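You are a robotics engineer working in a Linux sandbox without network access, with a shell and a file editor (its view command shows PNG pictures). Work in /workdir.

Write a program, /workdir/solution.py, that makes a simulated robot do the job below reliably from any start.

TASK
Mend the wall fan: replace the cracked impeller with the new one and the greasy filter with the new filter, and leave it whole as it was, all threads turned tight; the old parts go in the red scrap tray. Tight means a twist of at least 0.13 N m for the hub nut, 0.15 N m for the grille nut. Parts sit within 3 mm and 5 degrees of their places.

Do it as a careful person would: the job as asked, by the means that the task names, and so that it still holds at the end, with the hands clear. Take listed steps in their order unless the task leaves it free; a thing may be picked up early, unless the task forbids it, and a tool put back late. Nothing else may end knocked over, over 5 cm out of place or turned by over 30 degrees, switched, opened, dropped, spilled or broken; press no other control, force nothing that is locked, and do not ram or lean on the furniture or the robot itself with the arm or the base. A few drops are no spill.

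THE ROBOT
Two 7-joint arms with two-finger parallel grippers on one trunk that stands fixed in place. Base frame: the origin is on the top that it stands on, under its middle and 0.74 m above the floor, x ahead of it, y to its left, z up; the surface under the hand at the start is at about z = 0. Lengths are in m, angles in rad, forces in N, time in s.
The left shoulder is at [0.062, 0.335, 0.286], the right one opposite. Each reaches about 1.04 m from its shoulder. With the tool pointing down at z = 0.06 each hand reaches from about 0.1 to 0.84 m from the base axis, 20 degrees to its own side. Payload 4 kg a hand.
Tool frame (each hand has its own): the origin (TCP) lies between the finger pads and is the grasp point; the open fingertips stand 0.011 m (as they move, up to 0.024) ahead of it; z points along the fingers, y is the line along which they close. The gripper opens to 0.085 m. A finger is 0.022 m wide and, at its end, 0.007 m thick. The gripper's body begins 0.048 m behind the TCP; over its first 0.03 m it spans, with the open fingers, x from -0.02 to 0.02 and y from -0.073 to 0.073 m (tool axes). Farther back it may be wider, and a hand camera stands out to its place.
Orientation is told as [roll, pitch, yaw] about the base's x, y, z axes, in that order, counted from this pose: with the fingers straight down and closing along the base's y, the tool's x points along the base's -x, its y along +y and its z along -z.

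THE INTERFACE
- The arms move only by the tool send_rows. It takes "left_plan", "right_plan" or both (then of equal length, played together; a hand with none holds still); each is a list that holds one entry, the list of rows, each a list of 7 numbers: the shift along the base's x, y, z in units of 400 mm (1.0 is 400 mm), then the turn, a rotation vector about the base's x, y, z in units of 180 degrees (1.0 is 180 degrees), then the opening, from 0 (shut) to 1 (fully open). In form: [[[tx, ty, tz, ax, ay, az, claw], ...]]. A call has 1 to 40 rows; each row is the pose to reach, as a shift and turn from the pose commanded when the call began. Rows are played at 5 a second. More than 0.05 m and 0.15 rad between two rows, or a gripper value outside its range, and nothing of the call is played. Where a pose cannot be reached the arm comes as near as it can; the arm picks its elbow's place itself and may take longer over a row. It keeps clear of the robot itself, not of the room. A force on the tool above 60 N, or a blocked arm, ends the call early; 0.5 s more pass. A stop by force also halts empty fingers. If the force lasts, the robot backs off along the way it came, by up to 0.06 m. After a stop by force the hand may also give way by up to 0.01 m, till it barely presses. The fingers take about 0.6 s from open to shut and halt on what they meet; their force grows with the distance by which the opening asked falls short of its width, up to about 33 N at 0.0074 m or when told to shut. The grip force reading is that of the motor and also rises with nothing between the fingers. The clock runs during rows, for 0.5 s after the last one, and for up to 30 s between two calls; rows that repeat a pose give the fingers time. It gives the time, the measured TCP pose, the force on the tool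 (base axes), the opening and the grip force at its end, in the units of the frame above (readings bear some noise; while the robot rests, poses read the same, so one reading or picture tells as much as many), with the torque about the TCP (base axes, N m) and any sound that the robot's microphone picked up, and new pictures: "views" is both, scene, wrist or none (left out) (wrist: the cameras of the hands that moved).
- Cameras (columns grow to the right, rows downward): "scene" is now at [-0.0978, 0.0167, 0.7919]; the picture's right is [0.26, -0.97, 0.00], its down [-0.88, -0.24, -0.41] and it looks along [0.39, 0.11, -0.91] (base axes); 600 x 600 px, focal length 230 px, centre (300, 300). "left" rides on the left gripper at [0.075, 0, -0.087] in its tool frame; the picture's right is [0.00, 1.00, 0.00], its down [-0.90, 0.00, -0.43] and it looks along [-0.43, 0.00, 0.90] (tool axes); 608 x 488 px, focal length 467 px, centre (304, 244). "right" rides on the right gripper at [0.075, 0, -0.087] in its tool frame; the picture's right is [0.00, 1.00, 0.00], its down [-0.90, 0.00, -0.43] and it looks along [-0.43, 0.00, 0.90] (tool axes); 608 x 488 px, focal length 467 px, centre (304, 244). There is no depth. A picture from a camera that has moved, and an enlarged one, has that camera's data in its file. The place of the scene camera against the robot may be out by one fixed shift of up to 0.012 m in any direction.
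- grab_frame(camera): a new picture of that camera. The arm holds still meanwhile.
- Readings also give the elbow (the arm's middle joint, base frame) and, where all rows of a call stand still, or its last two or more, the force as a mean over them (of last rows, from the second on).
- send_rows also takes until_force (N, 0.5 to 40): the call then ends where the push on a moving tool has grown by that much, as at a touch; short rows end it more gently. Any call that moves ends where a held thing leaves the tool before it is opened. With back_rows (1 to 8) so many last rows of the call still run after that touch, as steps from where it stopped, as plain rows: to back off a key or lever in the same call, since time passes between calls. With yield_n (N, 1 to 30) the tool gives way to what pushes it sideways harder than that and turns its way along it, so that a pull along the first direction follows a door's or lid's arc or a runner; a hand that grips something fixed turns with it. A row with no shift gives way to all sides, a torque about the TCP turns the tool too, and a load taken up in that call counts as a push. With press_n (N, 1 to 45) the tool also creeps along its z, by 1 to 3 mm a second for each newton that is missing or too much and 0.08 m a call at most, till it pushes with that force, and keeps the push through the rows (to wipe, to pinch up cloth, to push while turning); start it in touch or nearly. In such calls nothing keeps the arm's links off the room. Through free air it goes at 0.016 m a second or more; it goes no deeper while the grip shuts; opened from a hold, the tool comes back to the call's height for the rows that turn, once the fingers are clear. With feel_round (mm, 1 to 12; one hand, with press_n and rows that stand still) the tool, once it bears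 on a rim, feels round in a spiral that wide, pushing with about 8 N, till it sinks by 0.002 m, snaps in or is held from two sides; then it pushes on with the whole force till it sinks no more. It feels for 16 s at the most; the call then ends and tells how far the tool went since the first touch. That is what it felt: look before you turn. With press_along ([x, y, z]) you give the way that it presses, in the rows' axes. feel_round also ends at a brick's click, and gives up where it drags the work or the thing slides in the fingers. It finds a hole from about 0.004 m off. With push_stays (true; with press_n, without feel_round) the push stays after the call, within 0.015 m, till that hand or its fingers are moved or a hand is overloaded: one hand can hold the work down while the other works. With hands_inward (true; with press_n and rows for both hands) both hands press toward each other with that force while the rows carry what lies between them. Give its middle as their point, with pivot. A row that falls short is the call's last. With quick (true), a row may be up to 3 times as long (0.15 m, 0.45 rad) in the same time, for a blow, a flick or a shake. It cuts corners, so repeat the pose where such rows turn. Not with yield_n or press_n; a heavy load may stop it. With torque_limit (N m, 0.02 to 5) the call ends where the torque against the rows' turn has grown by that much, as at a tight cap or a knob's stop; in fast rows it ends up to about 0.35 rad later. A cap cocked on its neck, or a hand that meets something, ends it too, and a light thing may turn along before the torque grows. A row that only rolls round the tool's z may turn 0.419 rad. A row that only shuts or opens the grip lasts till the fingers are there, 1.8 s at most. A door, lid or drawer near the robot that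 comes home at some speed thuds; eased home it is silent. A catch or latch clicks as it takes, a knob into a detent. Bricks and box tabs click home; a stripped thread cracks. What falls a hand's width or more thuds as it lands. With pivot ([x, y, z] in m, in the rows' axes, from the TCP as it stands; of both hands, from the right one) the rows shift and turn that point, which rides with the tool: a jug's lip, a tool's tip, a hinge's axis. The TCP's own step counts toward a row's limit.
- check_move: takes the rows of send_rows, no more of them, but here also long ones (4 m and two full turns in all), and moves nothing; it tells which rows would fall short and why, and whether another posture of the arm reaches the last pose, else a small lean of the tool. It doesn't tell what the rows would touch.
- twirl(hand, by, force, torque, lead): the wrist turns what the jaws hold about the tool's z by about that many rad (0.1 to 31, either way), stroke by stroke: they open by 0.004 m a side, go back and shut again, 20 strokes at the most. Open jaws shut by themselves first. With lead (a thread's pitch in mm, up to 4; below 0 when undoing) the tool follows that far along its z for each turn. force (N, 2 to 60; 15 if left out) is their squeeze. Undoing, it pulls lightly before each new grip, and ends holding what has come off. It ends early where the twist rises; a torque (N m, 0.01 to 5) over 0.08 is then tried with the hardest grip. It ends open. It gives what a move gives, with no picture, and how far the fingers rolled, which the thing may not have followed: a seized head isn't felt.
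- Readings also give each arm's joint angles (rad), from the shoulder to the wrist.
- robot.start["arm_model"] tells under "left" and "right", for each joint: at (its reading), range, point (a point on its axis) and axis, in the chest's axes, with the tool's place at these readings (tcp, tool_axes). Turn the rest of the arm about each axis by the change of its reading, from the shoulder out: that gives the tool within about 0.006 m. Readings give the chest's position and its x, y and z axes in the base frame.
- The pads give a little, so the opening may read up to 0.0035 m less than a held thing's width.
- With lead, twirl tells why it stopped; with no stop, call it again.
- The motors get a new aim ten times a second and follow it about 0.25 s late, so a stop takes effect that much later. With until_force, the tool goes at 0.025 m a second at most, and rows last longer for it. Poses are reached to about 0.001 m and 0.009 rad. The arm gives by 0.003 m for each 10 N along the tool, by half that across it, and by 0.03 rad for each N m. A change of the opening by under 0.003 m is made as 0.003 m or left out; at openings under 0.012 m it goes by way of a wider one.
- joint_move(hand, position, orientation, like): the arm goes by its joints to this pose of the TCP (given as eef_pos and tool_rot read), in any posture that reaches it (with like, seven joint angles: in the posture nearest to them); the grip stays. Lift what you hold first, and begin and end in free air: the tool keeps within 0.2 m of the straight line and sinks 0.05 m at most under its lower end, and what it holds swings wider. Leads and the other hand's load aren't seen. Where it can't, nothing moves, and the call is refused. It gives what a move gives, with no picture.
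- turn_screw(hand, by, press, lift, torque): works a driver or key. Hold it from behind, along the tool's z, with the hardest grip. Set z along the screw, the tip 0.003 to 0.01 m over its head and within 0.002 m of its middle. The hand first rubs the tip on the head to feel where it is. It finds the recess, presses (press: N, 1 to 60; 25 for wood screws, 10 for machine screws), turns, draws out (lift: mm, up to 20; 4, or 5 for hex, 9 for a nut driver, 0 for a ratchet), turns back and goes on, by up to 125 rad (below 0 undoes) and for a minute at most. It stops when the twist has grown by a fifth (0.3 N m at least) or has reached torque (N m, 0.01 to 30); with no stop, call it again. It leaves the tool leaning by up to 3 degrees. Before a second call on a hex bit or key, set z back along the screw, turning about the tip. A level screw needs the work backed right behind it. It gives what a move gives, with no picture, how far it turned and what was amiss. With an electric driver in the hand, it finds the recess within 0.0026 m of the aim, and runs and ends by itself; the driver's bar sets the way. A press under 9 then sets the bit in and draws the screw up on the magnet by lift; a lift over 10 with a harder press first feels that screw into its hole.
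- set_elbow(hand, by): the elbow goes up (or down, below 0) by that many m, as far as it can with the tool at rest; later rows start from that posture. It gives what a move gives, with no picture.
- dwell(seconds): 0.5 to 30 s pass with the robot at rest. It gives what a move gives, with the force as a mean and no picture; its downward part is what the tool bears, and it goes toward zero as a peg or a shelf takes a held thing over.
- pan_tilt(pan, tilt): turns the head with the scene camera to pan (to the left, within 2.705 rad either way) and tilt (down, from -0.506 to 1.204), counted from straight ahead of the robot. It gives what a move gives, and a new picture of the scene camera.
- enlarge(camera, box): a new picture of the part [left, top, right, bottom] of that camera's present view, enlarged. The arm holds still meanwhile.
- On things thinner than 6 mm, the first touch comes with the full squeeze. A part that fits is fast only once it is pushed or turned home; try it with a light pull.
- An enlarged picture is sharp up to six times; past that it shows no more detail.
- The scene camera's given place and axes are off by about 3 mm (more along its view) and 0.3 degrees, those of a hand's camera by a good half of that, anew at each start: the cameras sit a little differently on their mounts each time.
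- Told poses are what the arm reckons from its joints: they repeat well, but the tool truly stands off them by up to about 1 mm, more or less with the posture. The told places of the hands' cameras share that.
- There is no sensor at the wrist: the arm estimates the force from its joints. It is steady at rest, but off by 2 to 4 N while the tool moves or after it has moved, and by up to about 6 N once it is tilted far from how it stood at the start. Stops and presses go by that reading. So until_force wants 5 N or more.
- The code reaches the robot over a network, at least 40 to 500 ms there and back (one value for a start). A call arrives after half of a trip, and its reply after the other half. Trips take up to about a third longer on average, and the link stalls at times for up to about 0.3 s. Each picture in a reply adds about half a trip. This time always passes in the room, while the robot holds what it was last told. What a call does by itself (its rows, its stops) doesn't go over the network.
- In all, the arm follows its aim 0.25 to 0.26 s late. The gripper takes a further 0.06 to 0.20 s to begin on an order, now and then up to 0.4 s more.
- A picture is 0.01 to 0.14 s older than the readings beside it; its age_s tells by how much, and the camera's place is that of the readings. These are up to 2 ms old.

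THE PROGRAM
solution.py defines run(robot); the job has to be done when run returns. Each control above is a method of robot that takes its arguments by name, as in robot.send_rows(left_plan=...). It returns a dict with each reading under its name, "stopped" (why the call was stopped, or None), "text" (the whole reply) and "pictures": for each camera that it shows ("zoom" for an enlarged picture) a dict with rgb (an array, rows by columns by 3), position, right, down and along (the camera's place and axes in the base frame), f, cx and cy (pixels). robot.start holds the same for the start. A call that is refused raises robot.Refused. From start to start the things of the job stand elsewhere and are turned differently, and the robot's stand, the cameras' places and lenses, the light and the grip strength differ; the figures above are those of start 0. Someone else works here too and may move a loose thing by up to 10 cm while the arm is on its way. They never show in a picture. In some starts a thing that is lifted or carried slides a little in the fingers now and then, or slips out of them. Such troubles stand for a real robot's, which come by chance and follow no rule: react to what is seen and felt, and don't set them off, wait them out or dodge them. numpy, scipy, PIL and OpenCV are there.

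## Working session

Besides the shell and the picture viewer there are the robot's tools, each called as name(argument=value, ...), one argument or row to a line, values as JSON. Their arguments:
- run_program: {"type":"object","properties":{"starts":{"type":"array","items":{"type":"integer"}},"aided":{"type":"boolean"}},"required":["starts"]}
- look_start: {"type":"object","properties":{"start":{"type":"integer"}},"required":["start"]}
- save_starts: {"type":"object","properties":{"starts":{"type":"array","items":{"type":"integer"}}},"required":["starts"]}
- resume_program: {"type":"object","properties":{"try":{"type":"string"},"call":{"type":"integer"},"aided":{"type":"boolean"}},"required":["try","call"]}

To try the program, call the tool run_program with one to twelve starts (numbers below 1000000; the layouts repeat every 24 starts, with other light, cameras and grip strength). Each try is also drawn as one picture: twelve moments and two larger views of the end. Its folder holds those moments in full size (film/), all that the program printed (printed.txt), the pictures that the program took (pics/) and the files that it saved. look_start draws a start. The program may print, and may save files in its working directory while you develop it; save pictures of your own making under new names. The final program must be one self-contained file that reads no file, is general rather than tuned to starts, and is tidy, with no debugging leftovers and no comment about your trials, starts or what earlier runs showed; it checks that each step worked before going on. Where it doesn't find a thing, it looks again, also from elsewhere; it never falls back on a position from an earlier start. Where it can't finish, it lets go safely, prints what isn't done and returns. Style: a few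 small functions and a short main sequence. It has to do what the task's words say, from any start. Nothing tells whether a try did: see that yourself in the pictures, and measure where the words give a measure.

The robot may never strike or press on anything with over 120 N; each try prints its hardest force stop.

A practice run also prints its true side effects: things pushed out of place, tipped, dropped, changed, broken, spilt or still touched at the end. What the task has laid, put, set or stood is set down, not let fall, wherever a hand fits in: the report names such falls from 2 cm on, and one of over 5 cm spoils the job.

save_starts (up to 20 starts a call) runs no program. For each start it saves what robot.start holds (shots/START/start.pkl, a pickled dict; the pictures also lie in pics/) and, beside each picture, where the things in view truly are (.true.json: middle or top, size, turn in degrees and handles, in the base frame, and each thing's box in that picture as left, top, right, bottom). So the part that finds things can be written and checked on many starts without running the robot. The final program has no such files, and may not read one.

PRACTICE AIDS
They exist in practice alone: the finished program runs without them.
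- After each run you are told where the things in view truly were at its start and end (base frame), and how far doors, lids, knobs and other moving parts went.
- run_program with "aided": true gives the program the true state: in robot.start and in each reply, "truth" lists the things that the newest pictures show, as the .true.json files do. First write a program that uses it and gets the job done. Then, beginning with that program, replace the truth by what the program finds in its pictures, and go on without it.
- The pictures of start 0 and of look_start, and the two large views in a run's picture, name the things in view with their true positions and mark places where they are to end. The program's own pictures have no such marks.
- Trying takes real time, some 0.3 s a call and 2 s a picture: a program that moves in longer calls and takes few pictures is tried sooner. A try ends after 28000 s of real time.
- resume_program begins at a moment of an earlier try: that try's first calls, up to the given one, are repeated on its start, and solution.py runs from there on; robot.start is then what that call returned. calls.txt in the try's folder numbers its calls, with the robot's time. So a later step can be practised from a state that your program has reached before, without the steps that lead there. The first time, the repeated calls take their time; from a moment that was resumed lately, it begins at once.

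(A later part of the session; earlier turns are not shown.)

```bash
cd /workdir; for R in $(ls -d runs/* | tail -12); do echo $R $(stat -c %y $R/printed.txt | cut -c12-19); grep -E "MOVED|in hand|short|stopped.*(left the|slip|block|60)|Error|sound" $R/printed.txt | cut -c1-260; done
```

```text
runs/017_start0 00:49:36
   in hand [(array([-0.   , -0.   , -0.026]), -12.0, 0)] [('new impeller', [0.252, -0.065, 0.023], -12.0, 0)]
MOVED2 [ 0.376 -0.226] [{'name': 'new filter', 'centre': [0.355, -0.158, 0.011], 'size': [0.124, 0.124, 0.021], 'yaw': 70.0, 'tilt': 0, 'foot_top_z': [0.0, 0.021]}]
   in hand [(array([-0.021,  0.068, -0.033]), 70.0, 0)] [('new filter', [0.355, -0.158, 0.011], 70.0, 0)]
runs/017_start1 00:49:26
   in hand [(array([-0.001,  0.001, -0.026]), 97.0, 0)] [('new impeller', [0.277, -0.008, 0.024], 97.0, 0)]
   in hand [(array([-0.   ,  0.   , -0.021]), -133.0, 0)] [('new filter', [0.218, -0.25, 0.023], -133.0, 0)]
runs/017_start13 00:49:28
   in hand [(array([ 0.   ,  0.   , -0.027]), 143.0, 0)] [('new impeller', [0.193, 0.078, 0.023], 143.0, 0)]
l 45.9 [0.338  0.0034 0.3306] -3.86 e [231.  100.4   0.6] f [ 0.   0.3 -0.3] tz -0.04 w 0.0554 left hand out of reach, approached as far as the arm can: row 29 (row 29: the arm would meet the other arm; short by 0.037 m and 0
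   in hand [(array([-0.231, -0.101, -0.033]), -73.0, 0)] [('new filter', [0.107, -0.097, 0.011], -73.0, 0)]
runs/017_start15 00:48:44
   in hand [(array([ 0.   , -0.   , -0.026]), -98.0, 0)] [('new impeller', [0.162, -0.028, 0.024], -98.0, 0)]
   in hand [(array([-0.   ,  0.001, -0.021]), 70.0, 0)] [('new filter', [0.079, 0.143, 0.022], 70.0, 0)]
r 70.0 [0.3289 0.2558 0.3295] -1.76 e [ 27.9 -32.2  -0.5] f [ 1.4  0.  -0.7] tz -0.08 w 0.0555 right hand out of reach, approached as far as the arm can: row 8 (row 8: joint 4, 6 at its end (1 is at the shoulder); short by 0.
runs/017_start17 00:48:28
   in hand [(array([-0.   ,  0.   , -0.026]), 104.0, 0)] [('new impeller', [0.315, -0.123, 0.024], 104.0, 0)]
l 56.6 [0.6471 0.405  0.3509] -2.22 e [ 80.7 451.6  20.9] f [-2.8 -2.1  0.6] tz -0.13 w 0.0551 stops so far: 1, the hardest at 60 N | stopped in row 31 (left hand): the force on the tool passed its limit at 60 N (the readings are from after the stop); the comm
MOVED [ 0.274 -0.283] {'name': 'new filter', 'centre': [0.21, -0.314, 0.011], 'size': [0.124, 0.124, 0.021], 'yaw': 4.0, 'tilt': 0, 'foot_top_z': [0.0, 0.021]}
runs/017_start2 00:48:53
   in hand [(array([-0.001, -0.001, -0.026]), -76.0, 0)] [('new impeller', [0.373, 0.28, 0.024], -76.0, 0)]
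   in hand [(array([-0.   , -0.   , -0.021]), -160.0, 0)] [('new filter', [0.248, 0.046, 0.022], -160.0, 0)]
runs/017_start20 00:49:17
l 34.0 [ 0.0519 -0.1269  0.1692] -2.19 e [-0.1  0.1 -0.8] f [ 1.9 -1.6 -1.2] tz 0.03 w 0.0 heard: thud | stopped in row 2 (left hand): the held thing left the tool; the commanded pose is now the measured one
   in hand [(array([-0.008,  0.004, -0.156]), 65.0, 2)] [('new impeller', [0.044, -0.123, 0.013], 65.0, 2)]
   in hand [(array([ 0.001,  0.   , -0.021]), 38.0, 0)] [('new filter', [0.346, -0.229, 0.023], 38.0, 0)]
runs/017_start22 00:49:21
MOVED2 [ 0.184 -0.033] [{'name': 'new impeller', 'centre': [0.246, -0.036, 0.012], 'size': [0.103, 0.104, 0.024], 'yaw': -165.0, 'tilt': 0, 'foot_top_z': [0.0, 0.024]}]
   in hand [(array([ 0.063, -0.003, -0.039]), -165.0, 0)] [('new impeller', [0.246, -0.036, 0.012], -165.0, 0)]
   in hand [(array([ 0.   ,  0.001, -0.022]), -171.0, 0)] [('new filter', [0.191, -0.225, 0.022], -171.0, 0)]
runs/017_start3 00:49:04
   in hand [(array([-0.   ,  0.001, -0.027]), 76.0, 0)] [('new impeller', [0.337, 0.191, 0.023], 76.0, 0)]
   in hand [(array([ 0.001,  0.001, -0.021]), -129.0, 0)] [('new filter', [0.254, -0.167, 0.023], -129.0, 0)]
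runs/017_start5 00:48:42
   in hand [(array([-0.001, -0.   , -0.026]), -150.0, 0)] [('new impeller', [0.098, 0.145, 0.024], -150.0, 0)]
   in hand [(array([ 0.   ,  0.   , -0.021]), -2.0, 0)] [('new filter', [0.198, -0.076, 0.023], -2.0, 0)]
runs/017_start6 00:49:36
l 30.9 [-0.0863  0.0738  0.1695] -2.76 e [-2.4 10.3 -0.5] f [-0.5  1.   0.2] tz -0.15 w 0.04 left hand out of reach, approached as far as the arm can: row 1 (row 1: the arm would meet the robot's body; short by 0.01 m and 0
   in hand [(array([ 0.   ,  0.   , -0.025]), 46.0, 0)] [('new impeller', [-0.095, 0.115, 0.024], 46.0, 0)]
l 56.7 [ 0.3722 -0.0196  0.3302] -2.37 e [2.492e+02 1.154e+02 2.000e-01] f [-1.4 -0.1  0.4] tz -0.16 w 0.0556 left hand out of reach, approached as far as the arm can: row 30 (row 30: the arm would meet the other arm; short by 0.01 m and 0.
l 57.7 [ 0.3727 -0.0191  0.3248] -2.37 e [249.7 115.9 192.8] f [-0.7 -0.1  1.6] tz -0.03 w 0.0556 left hand out of reach, approached as far as the arm can: row 1 (row 1: the arm would meet the other arm; short by 0.035 m and 0.0
l 60.2 [ 0.3727 -0.019   0.3249] -2.37 e [249.7 116.  292.9] f [-0.6 -0.1  1.6] tz -0.03 w 0.0556 left hand out of reach, approached as far as the arm can: row 1 (row 1: the arm would meet the other arm; short by 0.033 m and 0.0
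   in hand [(array([-0.25 , -0.116, -0.326]), 30.0, 0)] [('new filter', [0.123, -0.135, 0.011], 30.0, 0)]
l 70.8 [ 0.3731 -0.0189  0.3245] -2.37 e [250.1 116.1 297.5] f [-0.6  1.   1. ] tz -0.1 w 0.0 left hand out of reach, approached as far as the arm can: row 5 (row 5: the arm would meet the other arm; short by 0.004 m and 0.0
l 74.5 [ 0.3749 -0.0162  0.5002] -2.35 e [251.9 118.8 170.2] f [ 4.4  4.1 -2.6] tz -0.28 w 0.0551 left hand out of reach, approached as far as the arm can: row 5 (row 5: joint 6 at its end (1 is at the shoulder); short by 0.04 m
l 76.4 [ 0.3876 -0.0134  0.5004] -2.35 e [ 467.1 -642.5  150.4] f [-0.9  0.4  0.7] tz -0.16 w 0.0551 left hand out of reach, approached as far as the arm can: row 1 (row 1: joint 6 at its end (1 is at the shoulder); short by 0.024 
r 77.8 [ 0.3241 -0.0675  0.4466] -2.36 e [-124.8 -126.4  116.6] f [-19.3 -21.8  17. ] tz 0.15 w 0.0853 right hand out of reach, approached as far as the arm can: row 3 (row 3: the arm would meet the other arm; short by 0.007 m and 0.
r 80.5 [ 0.2689 -0.0022  0.4334] -1.46 e [   5.9 -210.2  103.4] f [ 1.2 -0.3  1.9] tz 0.04 w 0.0551 right hand out of reach, approached as far as the arm can: row 7 (row 7: the arm would meet the other arm; short by 0.004 m and 0.
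runs/017_start8 00:49:36
   in hand [(array([ 0.001, -0.   , -0.026]), -99.0, 0)] [('new impeller', [0.13, 0.068, 0.024], -99.0, 0)]
   in hand [(array([-0.001, -0.   , -0.021]), 178.0, 0)] [('new filter', [0.113, -0.093, 0.022], 178.0, 0)]
r 82.9 [ 0.6413 -0.2618  0.3382] -2.74 e [ 369.3 -536.8    8.2] f [-2.4 -3.1  2.8] tz -0.07 w 0.0551 stops so far: 1 | stopped in row 15 (right hand): the arm was blocked (hand on something outside); the commanded pose is now the measured one
```

```bash
cd /workdir; ls; ls dev runs | head -80; cat dev/lib1.py
```

```text
dev
pics
runs
shots
solution.py
start0
dev:
camcheck.py
e1.py
e10.py
e11.py
e12.py
e13.py
e14.py
e2.py
e3.py
e4.py
e5.py
e6.py
e7.py
e8.py
e9.py
lib0.py
lib1.py
mont.py
reach.py
topdown.py

runs:
002_start1
004_start0
005_start0
006_start0
007_start0
008_start11
009_start11
010_start11
011_start11
012_start11
013_start11
014_start11
015_start11
016_start11
017_start0
017_start1
017_start13
017_start15
017_start17
017_start2
017_start20
017_start22
017_start3
017_start5
017_start6
017_start8
import numpy as np, pickle, cv2, time
from scipy.spatial.transform import Rotation as Rot
R0 = np.diag([-1.0, 1.0, -1.0])
SH = {'left': np.array([0.06, 0.33]), 'right': np.array([0.06, -0.33])}
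def rpy2R(rpy): return Rot.from_euler('xyz', rpy).as_matrix() @ R0
def wrap(a): return (a + np.pi) % (2*np.pi) - np.pi
def short(rep, side):
    return ' | '.join(l.replace(side+'_','') for l in rep['text'].split('\n') if not l.startswith(('left' if side=='right' else 'right','chest','head')))
def tr(rep, *names):
    return [(t['name'], t['centre'], t['yaw'], t['tilt']) for t in rep.get('truth',[]) if 'centre' in t and (t['name'] in names or not names)]
def save(rep, name): pickle.dump(rep, open(name+'.pkl', 'wb'))
class Arm:
    def __init__(s, robot, side, rep=None):
        s.r, s.side = robot, side
        rep = rep or robot.start
        if side+'_eef_pos' not in rep: rep = robot.dwell(seconds=0.5)
        s.take(rep); s.sync(); s.claw = 0.0 if rep[side+'_grip_force'] > 10 else min(1.0, s.width/0.085)
    def heading(s, p): d = np.array(p[:2]) - SH[s.side]; return np.arctan2(d[1], d[0])
    def take(s, rep):
        s.rep = rep; k = s.side
        s.p = np.array(rep[k+'_eef_pos']); s.R = rpy2R(rep[k+'_tool_rot'])
        s.width = rep[k+'_width']; s.f = np.array(rep[k+'_wrist_force']); s.q = np.array(rep[k+'_joint angles'])
        y = rep[k+'_tool_rot'][2]
        est = s.heading(s.p) - np.pi + (s.q[6] if k == 'right' else -s.q[6])
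        s.yaw = est + wrap(y - est)
        return rep
    def sync(s): s.cp, s.cR, s.cyaw = s.p.copy(), s.R.copy(), s.yaw
    def rows(s, way):
        out = []
        for p, yaw, claw in way:
            rv = Rot.from_matrix(rpy2R([0, 0, yaw]) @ s.cR.T).as_rotvec()
            out.append([float(v) for v in (*((np.array(p) - s.cp)/0.4), *(rv/np.pi), claw)])
        return out
    def play(s, way, quiet=False, **kw):
        for i in range(0, len(way), 40):
            part = way[i:i+40]; t0 = time.time()
            rep = s.take(s.r.send_rows(**{s.side+'_plan': [s.rows(part)]}, **kw))
            s.cp, s.cyaw, s.claw = np.array(part[-1][0]), part[-1][1], part[-1][2]; s.cR = rpy2R([0, 0, s.cyaw])
            if not quiet: print(s.side[0], rep['clock'], np.round(s.p, 4), round(s.yaw, 2), 'e', np.round((s.p - s.cp)*1000, 1), 'f', s.f, 'tz', rep[s.side+'_torque'][2], 'w', s.width, extra(rep))
            if rep['stopped'] or 'press_n' in kw or 'yield_n' in kw: s.sync()
            if rep['stopped']: break
        return rep
    def line(s, p0, y0, p, yaw, claw, step=0.045, astep=0.14):
        d = np.array(p) - p0
        n = max(1, int(np.ceil(max(np.linalg.norm(d)/step, abs(yaw - y0)/astep))))
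        return [(p0 + d*i/n, y0 + (yaw - y0)*i/n, claw) for i in range(1, n+1)]
    def move(s, p=None, yaw=None, claw=None, step=0.045, astep=0.14, hold=0, **kw):
        way = s.line(s.cp, s.cyaw, s.cp if p is None else p, s.cyaw if yaw is None else yaw, s.claw if claw is None else claw, step, astep)
        return s.play(way + [way[-1]]*hold, **kw)
    def check(s, way):
        t0 = time.time(); rep = s.r.check_move(**{s.side+'_plan': [s.rows(way)]})
        return {k: v for k, v in rep.items()}, round(time.time()-t0, 1)
    def pic(s, name=None, *names):
        rep = s.r.grab_frame(camera=s.side)
        if name: save(rep, name)
        print('   pic', name, tr(rep, *names)) if names else 0
        return rep
def T(rep, name): return [t for t in rep['truth'] if t['name']==name and 'centre' in t]
def roll(A, p, y0, y1, claw, rate=0.41):
    n = int(np.ceil(abs(y1-y0)/rate))
    return [(p, y0+(y1-y0)*i/n, claw) for i in range(1, n+1)]

def extra(rep):
    return ' | '.join(l[:130] for l in rep['text'].split('\n') if not l.startswith(('left_','right_','chest','head','clock','left joints','right joints')))
def undo(A, c, z, wide, strokes=9, sign=1, names=()):
    h = A.heading(c); lo, hi = h-5.4, h-0.9
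    if sign < 0: lo, hi = hi, lo
    p = np.array([c[0], c[1], z]); op = wide/0.085
    A.move(p+[0,0,0.06], A.cyaw, claw=op)
    A.play(roll(A, A.cp, A.cyaw, lo, op)); A.pic()
    A.move(p, step=0.02)
    for k in range(strokes):
        A.play([(p, lo, 0.0)] + roll(A, p, lo, hi, 0.0))
        if names: A.pic(None, *names)
        if k == strokes-1: break
        p2 = p + [0,0,0.00072]
        A.play([(p, hi, op)] + [(p2, hi, op)] + roll(A, p2, hi, lo, op), quiet=True); p = p2
    A.move(p+[0,0,0.02], step=0.004, until_force=6)
def setdown(A, xy, z, yaw=None, high=0.18, op=0.5):
    A.move([*A.cp[:2], high]); A.move([*xy, high], yaw); A.move([*xy, z+0.012])
    A.move([*xy, z-0.012], step=0.004, until_force=6); A.move(claw=op); A.pic(); A.move([*xy, high])
```

```bash
cd /workdir; cat dev/topdown.py; cat dev/mont.py; cat dev/reach.py; cat dev/e14.py; nproc; free -g
```

```text
import pickle,numpy as np,cv2,json,sys
def project(pic,P):
    d=P-pic['position']; z=d@pic['along']
    return pic['cx']+pic['f']*(d@pic['right'])/z, pic['cy']+pic['f']*(d@pic['down'])/z
def top(pic,z=0,res=0.004):
    xs=np.arange(0.95,-0.55,-res); ys=np.arange(1.0,-0.9,-res)
    X,Y=np.meshgrid(xs,ys,indexing='ij')
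    u,v=project(pic,np.stack([X,Y,np.full_like(X,z)],-1))
    return cv2.remap(pic['rgb'],(u-0.5).astype('f4'),(v-0.5).astype('f4'),cv2.INTER_LINEAR)
if __name__=='__main__':
  ims=[]
  for s in map(int,sys.argv[1:]):
    d=pickle.load(open(f'shots/{s}/start.pkl','rb'))
    im=top(d['pictures']['scene']).copy()
    px=lambda x,y:(int((1.0-y)/0.004),int((0.95-x)/0.004))
    for c in[(0,0),(0.06,0.33),(0.06,-0.33)]: cv2.circle(im,px(*c),3,(0,255,0),-1)
    for c in[(0.06,0.33),(0.06,-0.33)]:
        for r in(0.245,0.70): cv2.circle(im,px(*c),int(r/0.004),(0,255,255) if c[1]>0 else (255,0,255),1)
    cv2.putText(im,str(s),(5,20),0,0.7,(255,255,0),2)
    ims.append(im)
  W=np.vstack([np.hstack(ims[i:i+3]) for i in range(0,len(ims),3)])
  cv2.imwrite('/tmp/a.png',W[...,::-1])
import sys
from PIL import Image
def mont(files, out, cols=2, scale=1.0):
    ims=[Image.open(f).convert('RGB') for f in files]
    if scale!=1: ims=[i.resize((int(i.width*scale),int(i.height*scale)),Image.LANCZOS) for i in ims]
    w=max(i.width for i in ims); h=max(i.height for i in ims)
    rows=(len(ims)+cols-1)//cols
    W=Image.new('RGB',(w*cols,h*rows))
    for k,im in enumerate(ims): W.paste(im,((k%cols)*w,(k//cols)*h))
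    W.save(out)
if __name__=='__main__':
    mont(sys.argv[4:], sys.argv[1], int(sys.argv[2]), float(sys.argv[3]))
import json,pickle,numpy as np
SL=np.array([0.06,0.33]);SR=np.array([0.06,-0.33])
for s in range(24):
    t=json.load(open(f'shots/{s}/pics/000_scene.true.json'))['things']
    out=[]
    for x in t:
        if 'centre' in x and x['name'] not in('greasy filter','fan grille','leaflet'):
            c=np.array(x['centre'][:2])
            out.append(f"{x['name'].split()[-1][:4]} L{np.linalg.norm(c-SL):.3f} R{np.linalg.norm(c-SR):.3f}")
    print(s,' | '.join(out))
d=pickle.load(open('shots/0/start.pkl','rb'))
for k in('left','right'):
    m=d['arm_model'][k]; P=np.array(m['point']); print(np.linalg.norm(np.diff(P,axis=0),axis=1), np.linalg.norm(P[3]-P[1]),np.linalg.norm(P[5]-P[3]),np.linalg.norm(P[5]-np.array(m['tcp'])))
def polar(A, r, h, z): return np.array([*(SH[A.side] + r*np.array([np.cos(h), np.sin(h)])), z])
def arc(A, p, rel=None, yaw=None, claw=None):
    r0, h0 = np.linalg.norm(A.cp[:2]-SH[A.side]), A.heading(A.cp); r1, h1 = np.linalg.norm(np.array(p[:2])-SH[A.side]), A.heading(p)
    if yaw is None: yaw = h1 + (rel if rel is not None else A.cyaw-h0)
    n = int(np.ceil(max((abs(r1-r0)+max(r0,r1)*abs(h1-h0)+abs(p[2]-A.cp[2]))/0.045, abs(yaw-A.cyaw)/0.14, 1)))
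    return A.play([(polar(A, r0+(r1-r0)*t, h0+(h1-h0)*t, A.cp[2]+(p[2]-A.cp[2])*t), A.cyaw+(yaw-A.cyaw)*t, A.claw if claw is None else claw) for t in np.arange(1,n+1)/n])
LOG=[]
def shot(A, tag, rep=None):
    rep = rep or A.pic()
    LOG.append(dict(tag=tag, side=A.side, p=A.p.copy(), R=A.R.copy(), q=A.q.copy(), width=A.width, pics=rep['pictures'], truth=rep['truth'])); return rep
def run(robot):
    L, R = Arm(robot,'left'), Arm(robot,'right')
    t0 = {t['name']: t for t in robot.start['truth'] if 'centre' in t}
    hr = np.radians(45 if t0['red scrap tray']['yaw'] < -110 else -30)
    def idle(A):
        A.move([*A.cp[:2], max(A.cp[2], 0.33)])
        arc(A, polar(A, 0.3, hr, 0.48) if A is R else polar(A, 0.33, np.radians(115), 0.35), rel=-np.pi); print('   q', A.q, A.rep[A.side+'_elbow'])
    idle(R); idle(L)
    rep = shot(L, 'scene', robot.grab_frame(camera='scene'))
    shot(L, 'zoom', robot.enlarge(camera='scene', box=[130,130,470,470]))
    for name, z in (('new impeller', 0.038), ('new filter', 0.032), ('fan grille', 0.125)):
        t = t0[name]; c = np.array(t['centre'][:2])
        d = {A: np.linalg.norm(c-SH[A.side]) for A in (L, R)}
        A = R if 0.25 < d[R] < 0.68 and c[0] > 0.05 and d[L] > 0.14 else L
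        print('==', name, A.side, d[L], d[R])
        yaw = np.radians(t['yaw']); h = A.heading(c); yaw += np.pi*np.round((h-np.pi/2-0.3-yaw)/np.pi)
        if name == 'new impeller': yaw = h-0.6
        arc(A, polar(A, min(max(d[A],0.3),0.55), A.heading(A.cp), 0.33)); arc(A, [*c, 0.33], yaw=yaw, claw=0.65); A.move([*c, z+0.1])
        rep = shot(A, name); t = T(rep, name)[0]
        if np.linalg.norm(np.array(t['centre'][:2])-c) > 0.003: print('MOVED', c, t)
        if name == 'fan grille':
            for dy in (-1.5, -3.0) if d[L] > 0.2 else (0.5, -0.5):
                A.play(roll(A, A.cp, A.cyaw, yaw+dy, A.claw)); shot(A, name)
            A.move([*c, z+0.05]); shot(A, name)
            break
        c = np.array(t['centre'][:2]); A.move([*c, z+0.1]); A.move([*c, z]); A.move(claw=0.0); rep=shot(A, 'held')
        if T(rep,name) and np.linalg.norm(np.array(T(rep,name)[0]['centre'][:2])-c) > 0.003: print('MOVED2', c, T(rep,name))
        for p in ([*c, z+0.04], [*c, 0.17], [*polar(A, d[A]+0.03, h+0.1, 0.17)], [*c, 0.17], [*c, z+0.012]):
            A.move(p)
            if A.rep['stopped']: break
        rep = shot(A, 'held'); t = T(rep, name); print('   in hand', [(np.round(np.array(u['centre'])-A.p, 3), u['yaw'], u['tilt']) for u in t], tr(rep, name))
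        A.move([*A.cp[:2], z-0.005], step=0.004, until_force=6); A.move(claw=0.65); idle(A)
    pickle.dump(LOG, open('log.pkl','wb'))
2
               total        used        free      shared  buff/cache   available
Mem:               3           0           3           0           0           3
Swap:              0           0           0
```

```bash
cd /workdir; python dev/topdown.py 0 1 2 3 4 5; python dev/reach.py | head -24
```

```text
0 hous L0.179 R0.507 | impe L0.438 R0.328 | filt L0.640 R0.333 | nut L0.118 R0.580 | nut L0.247 R0.433 | tray L0.228 R0.796
1 hous L0.179 R0.490 | impe L0.403 R0.388 | filt L0.602 R0.177 | nut L0.111 R0.564 | nut L0.250 R0.417 | tray L0.228 R0.796
2 hous L0.271 R0.839 | impe L0.318 R0.687 | filt L0.341 R0.420 | nut L0.342 R0.909 | nut L0.204 R0.770 | tray L0.528 R0.956
3 hous L0.192 R0.493 | impe L0.310 R0.590 | filt L0.534 R0.253 | nut L0.133 R0.567 | nut L0.258 R0.419 | tray L0.228 R0.796
4 hous L0.197 R0.482 | impe L0.508 R0.242 | filt L0.684 R0.209 | nut L0.137 R0.556 | nut L0.263 R0.409 | tray L0.228 R0.796
5 hous L0.229 R0.706 | impe L0.189 R0.477 | filt L0.429 R0.289 | nut L0.301 R0.751 | nut L0.159 R0.665 | tray L0.528 R0.956
6 hous L0.237 R0.575 | impe L0.273 R0.460 | filt L0.469 R0.205 | nut L0.297 R0.616 | nut L0.187 R0.541 | tray L0.442 R0.858
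7 hous L0.266 R0.606 | impe L0.210 R0.451 | filt L0.462 R0.204 | nut L0.309 R0.673 | nut L0.239 R0.543 | tray L0.442 R0.858
8 hous L0.219 R0.641 | impe L0.271 R0.404 | filt L0.426 R0.243 | nut L0.180 R0.696 | nut L0.273 R0.591 | tray L0.290 R0.893
9 hous L0.218 R0.630 | impe L0.342 R0.402 | filt L0.491 R0.228 | nut L0.185 R0.690 | nut L0.268 R0.574 | tray L0.290 R0.893
10 hous L0.232 R0.685 | impe L0.171 R0.520 | filt L0.476 R0.228 | nut L0.267 R0.759 | nut L0.219 R0.612 | tray L0.528 R0.956
11 hous L0.262 R0.667 | impe L0.141 R0.524 | filt L0.485 R0.252 | nut L0.249 R0.731 | nut L0.293 R0.604 | tray L0.528 R0.956
12 hous L0.218 R0.727 | impe L0.150 R0.533 | filt L0.334 R0.360 | nut L0.270 R0.799 | nut L0.181 R0.655 | tray L0.528 R0.956
13 hous L0.204 R0.755 | impe L0.285 R0.429 | filt L0.430 R0.238 | nut L0.271 R0.821 | nut L0.143 R0.689 | tray L0.528 R0.956
14 hous L0.206 R0.767 | impe L0.180 R0.496 | filt L0.376 R0.311 | nut L0.267 R0.840 | nut L0.155 R0.695 | tray L0.528 R0.956
15 hous L0.245 R0.663 | impe L0.371 R0.320 | filt L0.188 R0.473 | nut L0.250 R0.735 | nut L0.262 R0.593 | tray L0.528 R0.956
16 hous L0.209 R0.494 | impe L0.467 R0.350 | filt L0.599 R0.191 | nut L0.186 R0.565 | nut L0.252 R0.424 | tray L0.228 R0.796
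17 hous L0.282 R0.411 | impe L0.520 R0.328 | filt L0.649 R0.219 | nut L0.215 R0.483 | nut L0.351 R0.340 | tray L0.200 R0.699
18 hous L0.225 R0.733 | impe L0.336 R0.553 | filt L0.397 R0.278 | nut L0.297 R0.789 | nut L0.158 R0.682 | tray L0.528 R0.956
19 hous L0.244 R0.726 | impe L0.209 R0.472 | filt L0.444 R0.236 | nut L0.303 R0.796 | nut L0.197 R0.657 | tray L0.528 R0.956
20 hous L0.212 R0.489 | impe L0.457 R0.203 | filt L0.628 R0.303 | nut L0.137 R0.545 | nut L0.286 R0.439 | tray L0.228 R0.796
21 hous L0.180 R0.512 | impe L0.399 R0.377 | filt L0.584 R0.171 | nut L0.120 R0.585 | nut L0.248 R0.440 | tray L0.256 R0.844
22 hous L0.164 R0.496 | impe L0.384 R0.322 | filt L0.571 R0.167 | nut L0.090 R0.570 | nut L0.237 R0.423 | tray L0.200 R0.699
23 hous L0.190 R0.619 | impe L0.317 R0.390 | filt L0.456 R0.216 | nut L0.197 R0.693 | nut L0.212 R0.545 | tray L0.290 R0.893
```

View /tmp/a.png

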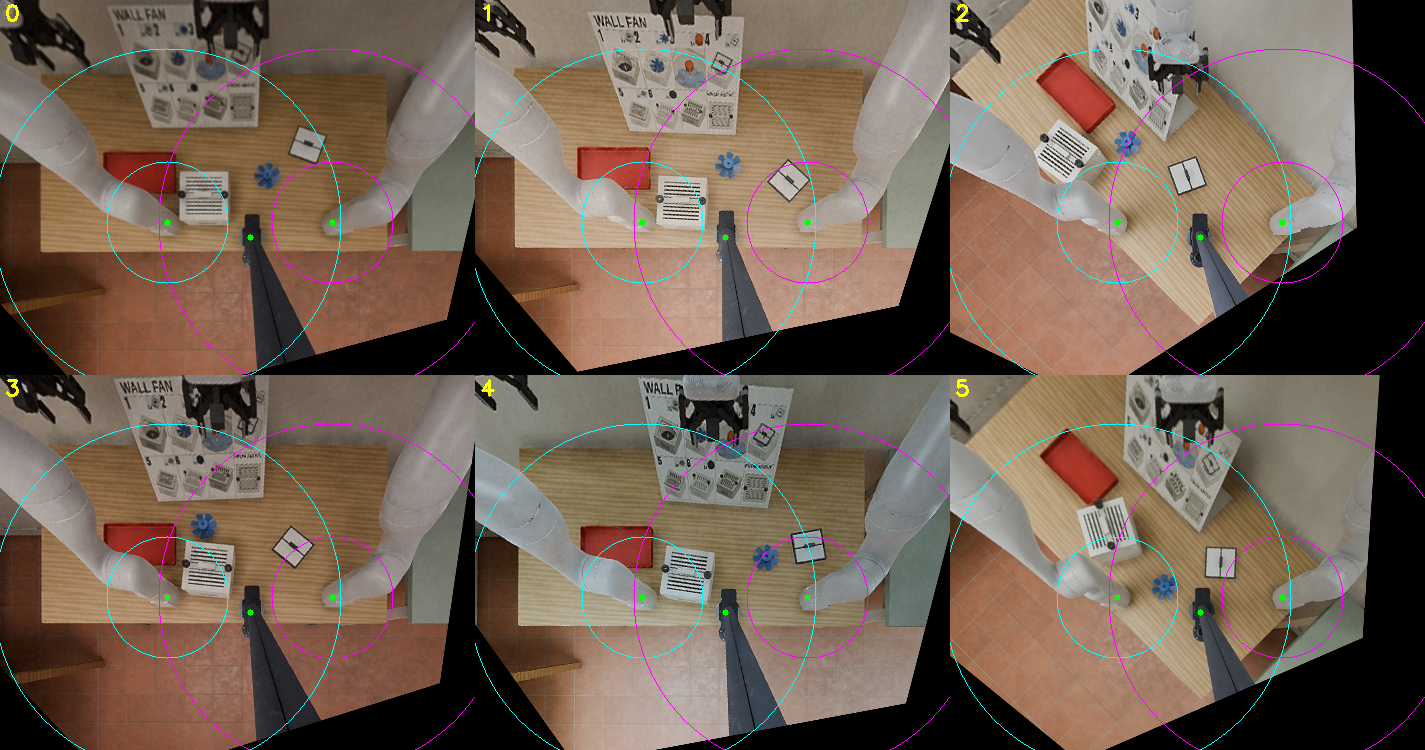

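```bash
cd /workdir; cat > dev/plan_view.py <<'EOF'
import json,numpy as np,cv2,sys
SL=np.array([0.06,0.33]);SR=np.array([0.06,-0.33])
ims=[]
res=0.004
def px(p): return (int((0.95-p[1])/res),int((0.8-p[0])/res))
def rect(im,c,size,yaw,col,t=1):
    a=np.radians(yaw);u=np.array([np.cos(a),np.sin(a)]);v=np.array([-u[1],u[0]])
    P=[np.array(c[:2])+u*size[0]/2*i+v*size[1]/2*j for i,j in((1,1),(1,-1),(-1,-1),(-1,1))]
    cv2.polylines(im,[np.array([px(p) for p in P])],True,col,t)
for s in range(24):
    im=np.full((290,370,3),255,'u1')
    t=json.load(open(f'shots/{s}/pics/000_scene.true.json'))['things']
    for c,col in((SL,(0,180,180)),(SR,(200,0,200))):
        cv2.circle(im,px(c),int(0.055/res),col,-1)
        for r in(0.245,0.70): cv2.circle(im,px(c),int(r/res),col,1)
    rect(im,(-0.005,0),(0.19,0.07),0,(0,0,0),2)
    for x in t:
        if 'centre' not in x: continue
        n=x['name']
        if n=='fan housing': rect(im,x['centre'],x['size'],x['yaw'],(60,60,60),2)
        if n=='grille nut': cv2.circle(im,px(x['centre']),3,(0,0,0),-1)
        if n=='new impeller': cv2.circle(im,px(x['centre']),13,(0,0,255),2)
        if n=='new filter': rect(im,x['centre'],x['size'],x['yaw'],(0,160,0),2)
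        if n=='red scrap tray': rect(im,x['centre'],x['size'],x['yaw'],(255,0,0),2)
        if n=='leaflet': rect(im,x['centre'],x['size'],x['yaw'],(150,150,0),2)
    cv2.putText(im,str(s),(5,20),0,0.7,(0,0,0),2); cv2.rectangle(im,(0,0),(369,289),(0,0,0))
    ims.append(im)
W=np.vstack([np.hstack(ims[i:i+5]+[np.zeros_like(ims[0])]*(5-len(ims[i:i+5]))) for i in range(0,24,5)])
cv2.imwrite('/tmp/a.png',W[...,::-1])
EOF
python dev/plan_view.py; python -c "
import json
for s in (0,2,6,8,17):
  for x in json.load(open(f'/workdir/shots/{s}/pics/000_scene.true.json'))['things']: print(s,{k:v for k,v in x.items() if k!='box'})
" | cut -c1-230 | head -24
```

```text
0 {'name': 'fan housing', 'centre': [0.141, 0.17, 0.055], 'size': [0.17, 0.17, 0.11], 'yaw': -90.0, 'tilt': 0, 'foot_top_z': [0.0, 0.11]}
0 {'name': 'new impeller', 'centre': [0.252, -0.064, 0.012], 'size': [0.103, 0.104, 0.024], 'yaw': -11.0, 'tilt': 0, 'foot_top_z': [0.0, 0.024]}
0 {'name': 'new filter', 'centre': [0.376, -0.226, 0.011], 'size': [0.124, 0.124, 0.021], 'yaw': 70.0, 'tilt': 0, 'foot_top_z': [0.0, 0.021]}
0 {'name': 'fan grille', 'centre': [0.141, 0.17, 0.097], 'size': [0.17, 0.17, 0.036], 'yaw': -90.0, 'tilt': 0, 'foot_top_z': [0.079, 0.115]}
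0 {'name': 'grille nut', 'centre': [0.141, 0.244, 0.107], 'size': [0.027, 0.027, 0.016], 'yaw': -90.0, 'tilt': 0, 'foot_top_z': [0.099, 0.115]}
0 {'name': 'grille nut', 'centre': [0.14, 0.096, 0.107], 'size': [0.027, 0.027, 0.016], 'yaw': -90.0, 'tilt': 0, 'foot_top_z': [0.099, 0.115]}
0 {'name': 'greasy filter', 'centre': [0.141, 0.17, 0.083], 'size': [0.124, 0.124, 0.021], 'yaw': -90.0, 'tilt': 0, 'foot_top_z': [0.072, 0.093]}
0 {'name': 'red scrap tray', 'top': [0.26, 0.44, 0.004], 'size': [0.27, 0.15], 'yaw': -90.0}
0 {'name': 'red scrap tray', 'centre': [0.26, 0.44, 0.013], 'size': [0.28, 0.16, 0.025], 'yaw': -90.0, 'tilt': 0, 'foot_top_z': [0.0, 0.025]}
0 {'name': 'leaflet', 'centre': [0.545, 0.185, 0.133], 'size': [0.42, 0.193, 0.265], 'yaw': -89.0, 'tilt': 0, 'foot_top_z': [0.0, 0.265]}
2 {'name': 'fan housing', 'centre': [0.287, 0.478, 0.055], 'size': [0.17, 0.17, 0.11], 'yaw': -126.0, 'tilt': 0, 'foot_top_z': [0.0, 0.11]}
2 {'name': 'new impeller', 'centre': [0.374, 0.281, 0.012], 'size': [0.103, 0.104, 0.024], 'yaw': -76.0, 'tilt': 0, 'foot_top_z': [0.0, 0.024]}
2 {'name': 'new filter', 'centre': [0.248, 0.046, 0.011], 'size': [0.124, 0.124, 0.021], 'yaw': -160.0, 'tilt': 0, 'foot_top_z': [0.0, 0.021]}
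2 {'name': 'fan grille', 'centre': [0.287, 0.478, 0.097], 'size': [0.17, 0.17, 0.036], 'yaw': -126.0, 'tilt': 0, 'foot_top_z': [0.079, 0.115]}
2 {'name': 'grille nut', 'centre': [0.331, 0.538, 0.107], 'size': [0.027, 0.027, 0.016], 'yaw': -126.0, 'tilt': 0, 'foot_top_z': [0.099, 0.115]}
2 {'name': 'grille nut', 'centre': [0.244, 0.418, 0.107], 'size': [0.027, 0.027, 0.016], 'yaw': -126.0, 'tilt': 0, 'foot_top_z': [0.099, 0.115]}
2 {'name': 'greasy filter', 'centre': [0.287, 0.478, 0.083], 'size': [0.124, 0.124, 0.021], 'yaw': -126.0, 'tilt': 0, 'foot_top_z': [0.072, 0.093]}
2 {'name': 'red scrap tray', 'top': [0.566, 0.481, 0.004], 'size': [0.27, 0.15], 'yaw': -135.0}
2 {'name': 'leaflet', 'centre': [0.6, 0.217, 0.133], 'size': [0.42, 0.193, 0.265], 'yaw': -135.0, 'tilt': 0, 'foot_top_z': [0.0, 0.265]}
2 {'name': 'red scrap tray', 'centre': [0.566, 0.481, 0.013], 'size': [0.28, 0.16, 0.025], 'yaw': -135.0, 'tilt': 0, 'foot_top_z': [0.0, 0.025]}
6 {'name': 'fan housing', 'centre': [0.263, 0.208, 0.055], 'size': [0.17, 0.17, 0.11], 'yaw': -170.0, 'tilt': 0, 'foot_top_z': [0.0, 0.11]}
6 {'name': 'new impeller', 'centre': [-0.093, 0.104, 0.012], 'size': [0.103, 0.104, 0.024], 'yaw': 46.0, 'tilt': 0, 'foot_top_z': [0.0, 0.024]}
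6 {'name': 'new filter', 'centre': [0.123, -0.135, 0.011], 'size': [0.124, 0.124, 0.021], 'yaw': 30.0, 'tilt': 0, 'foot_top_z': [0.0, 0.021]}
6 {'name': 'fan grille', 'centre': [0.263, 0.208, 0.097], 'size': [0.17, 0.17, 0.036], 'yaw': -170.0, 'tilt': 0, 'foot_top_z': [0.079, 0.115]}
```

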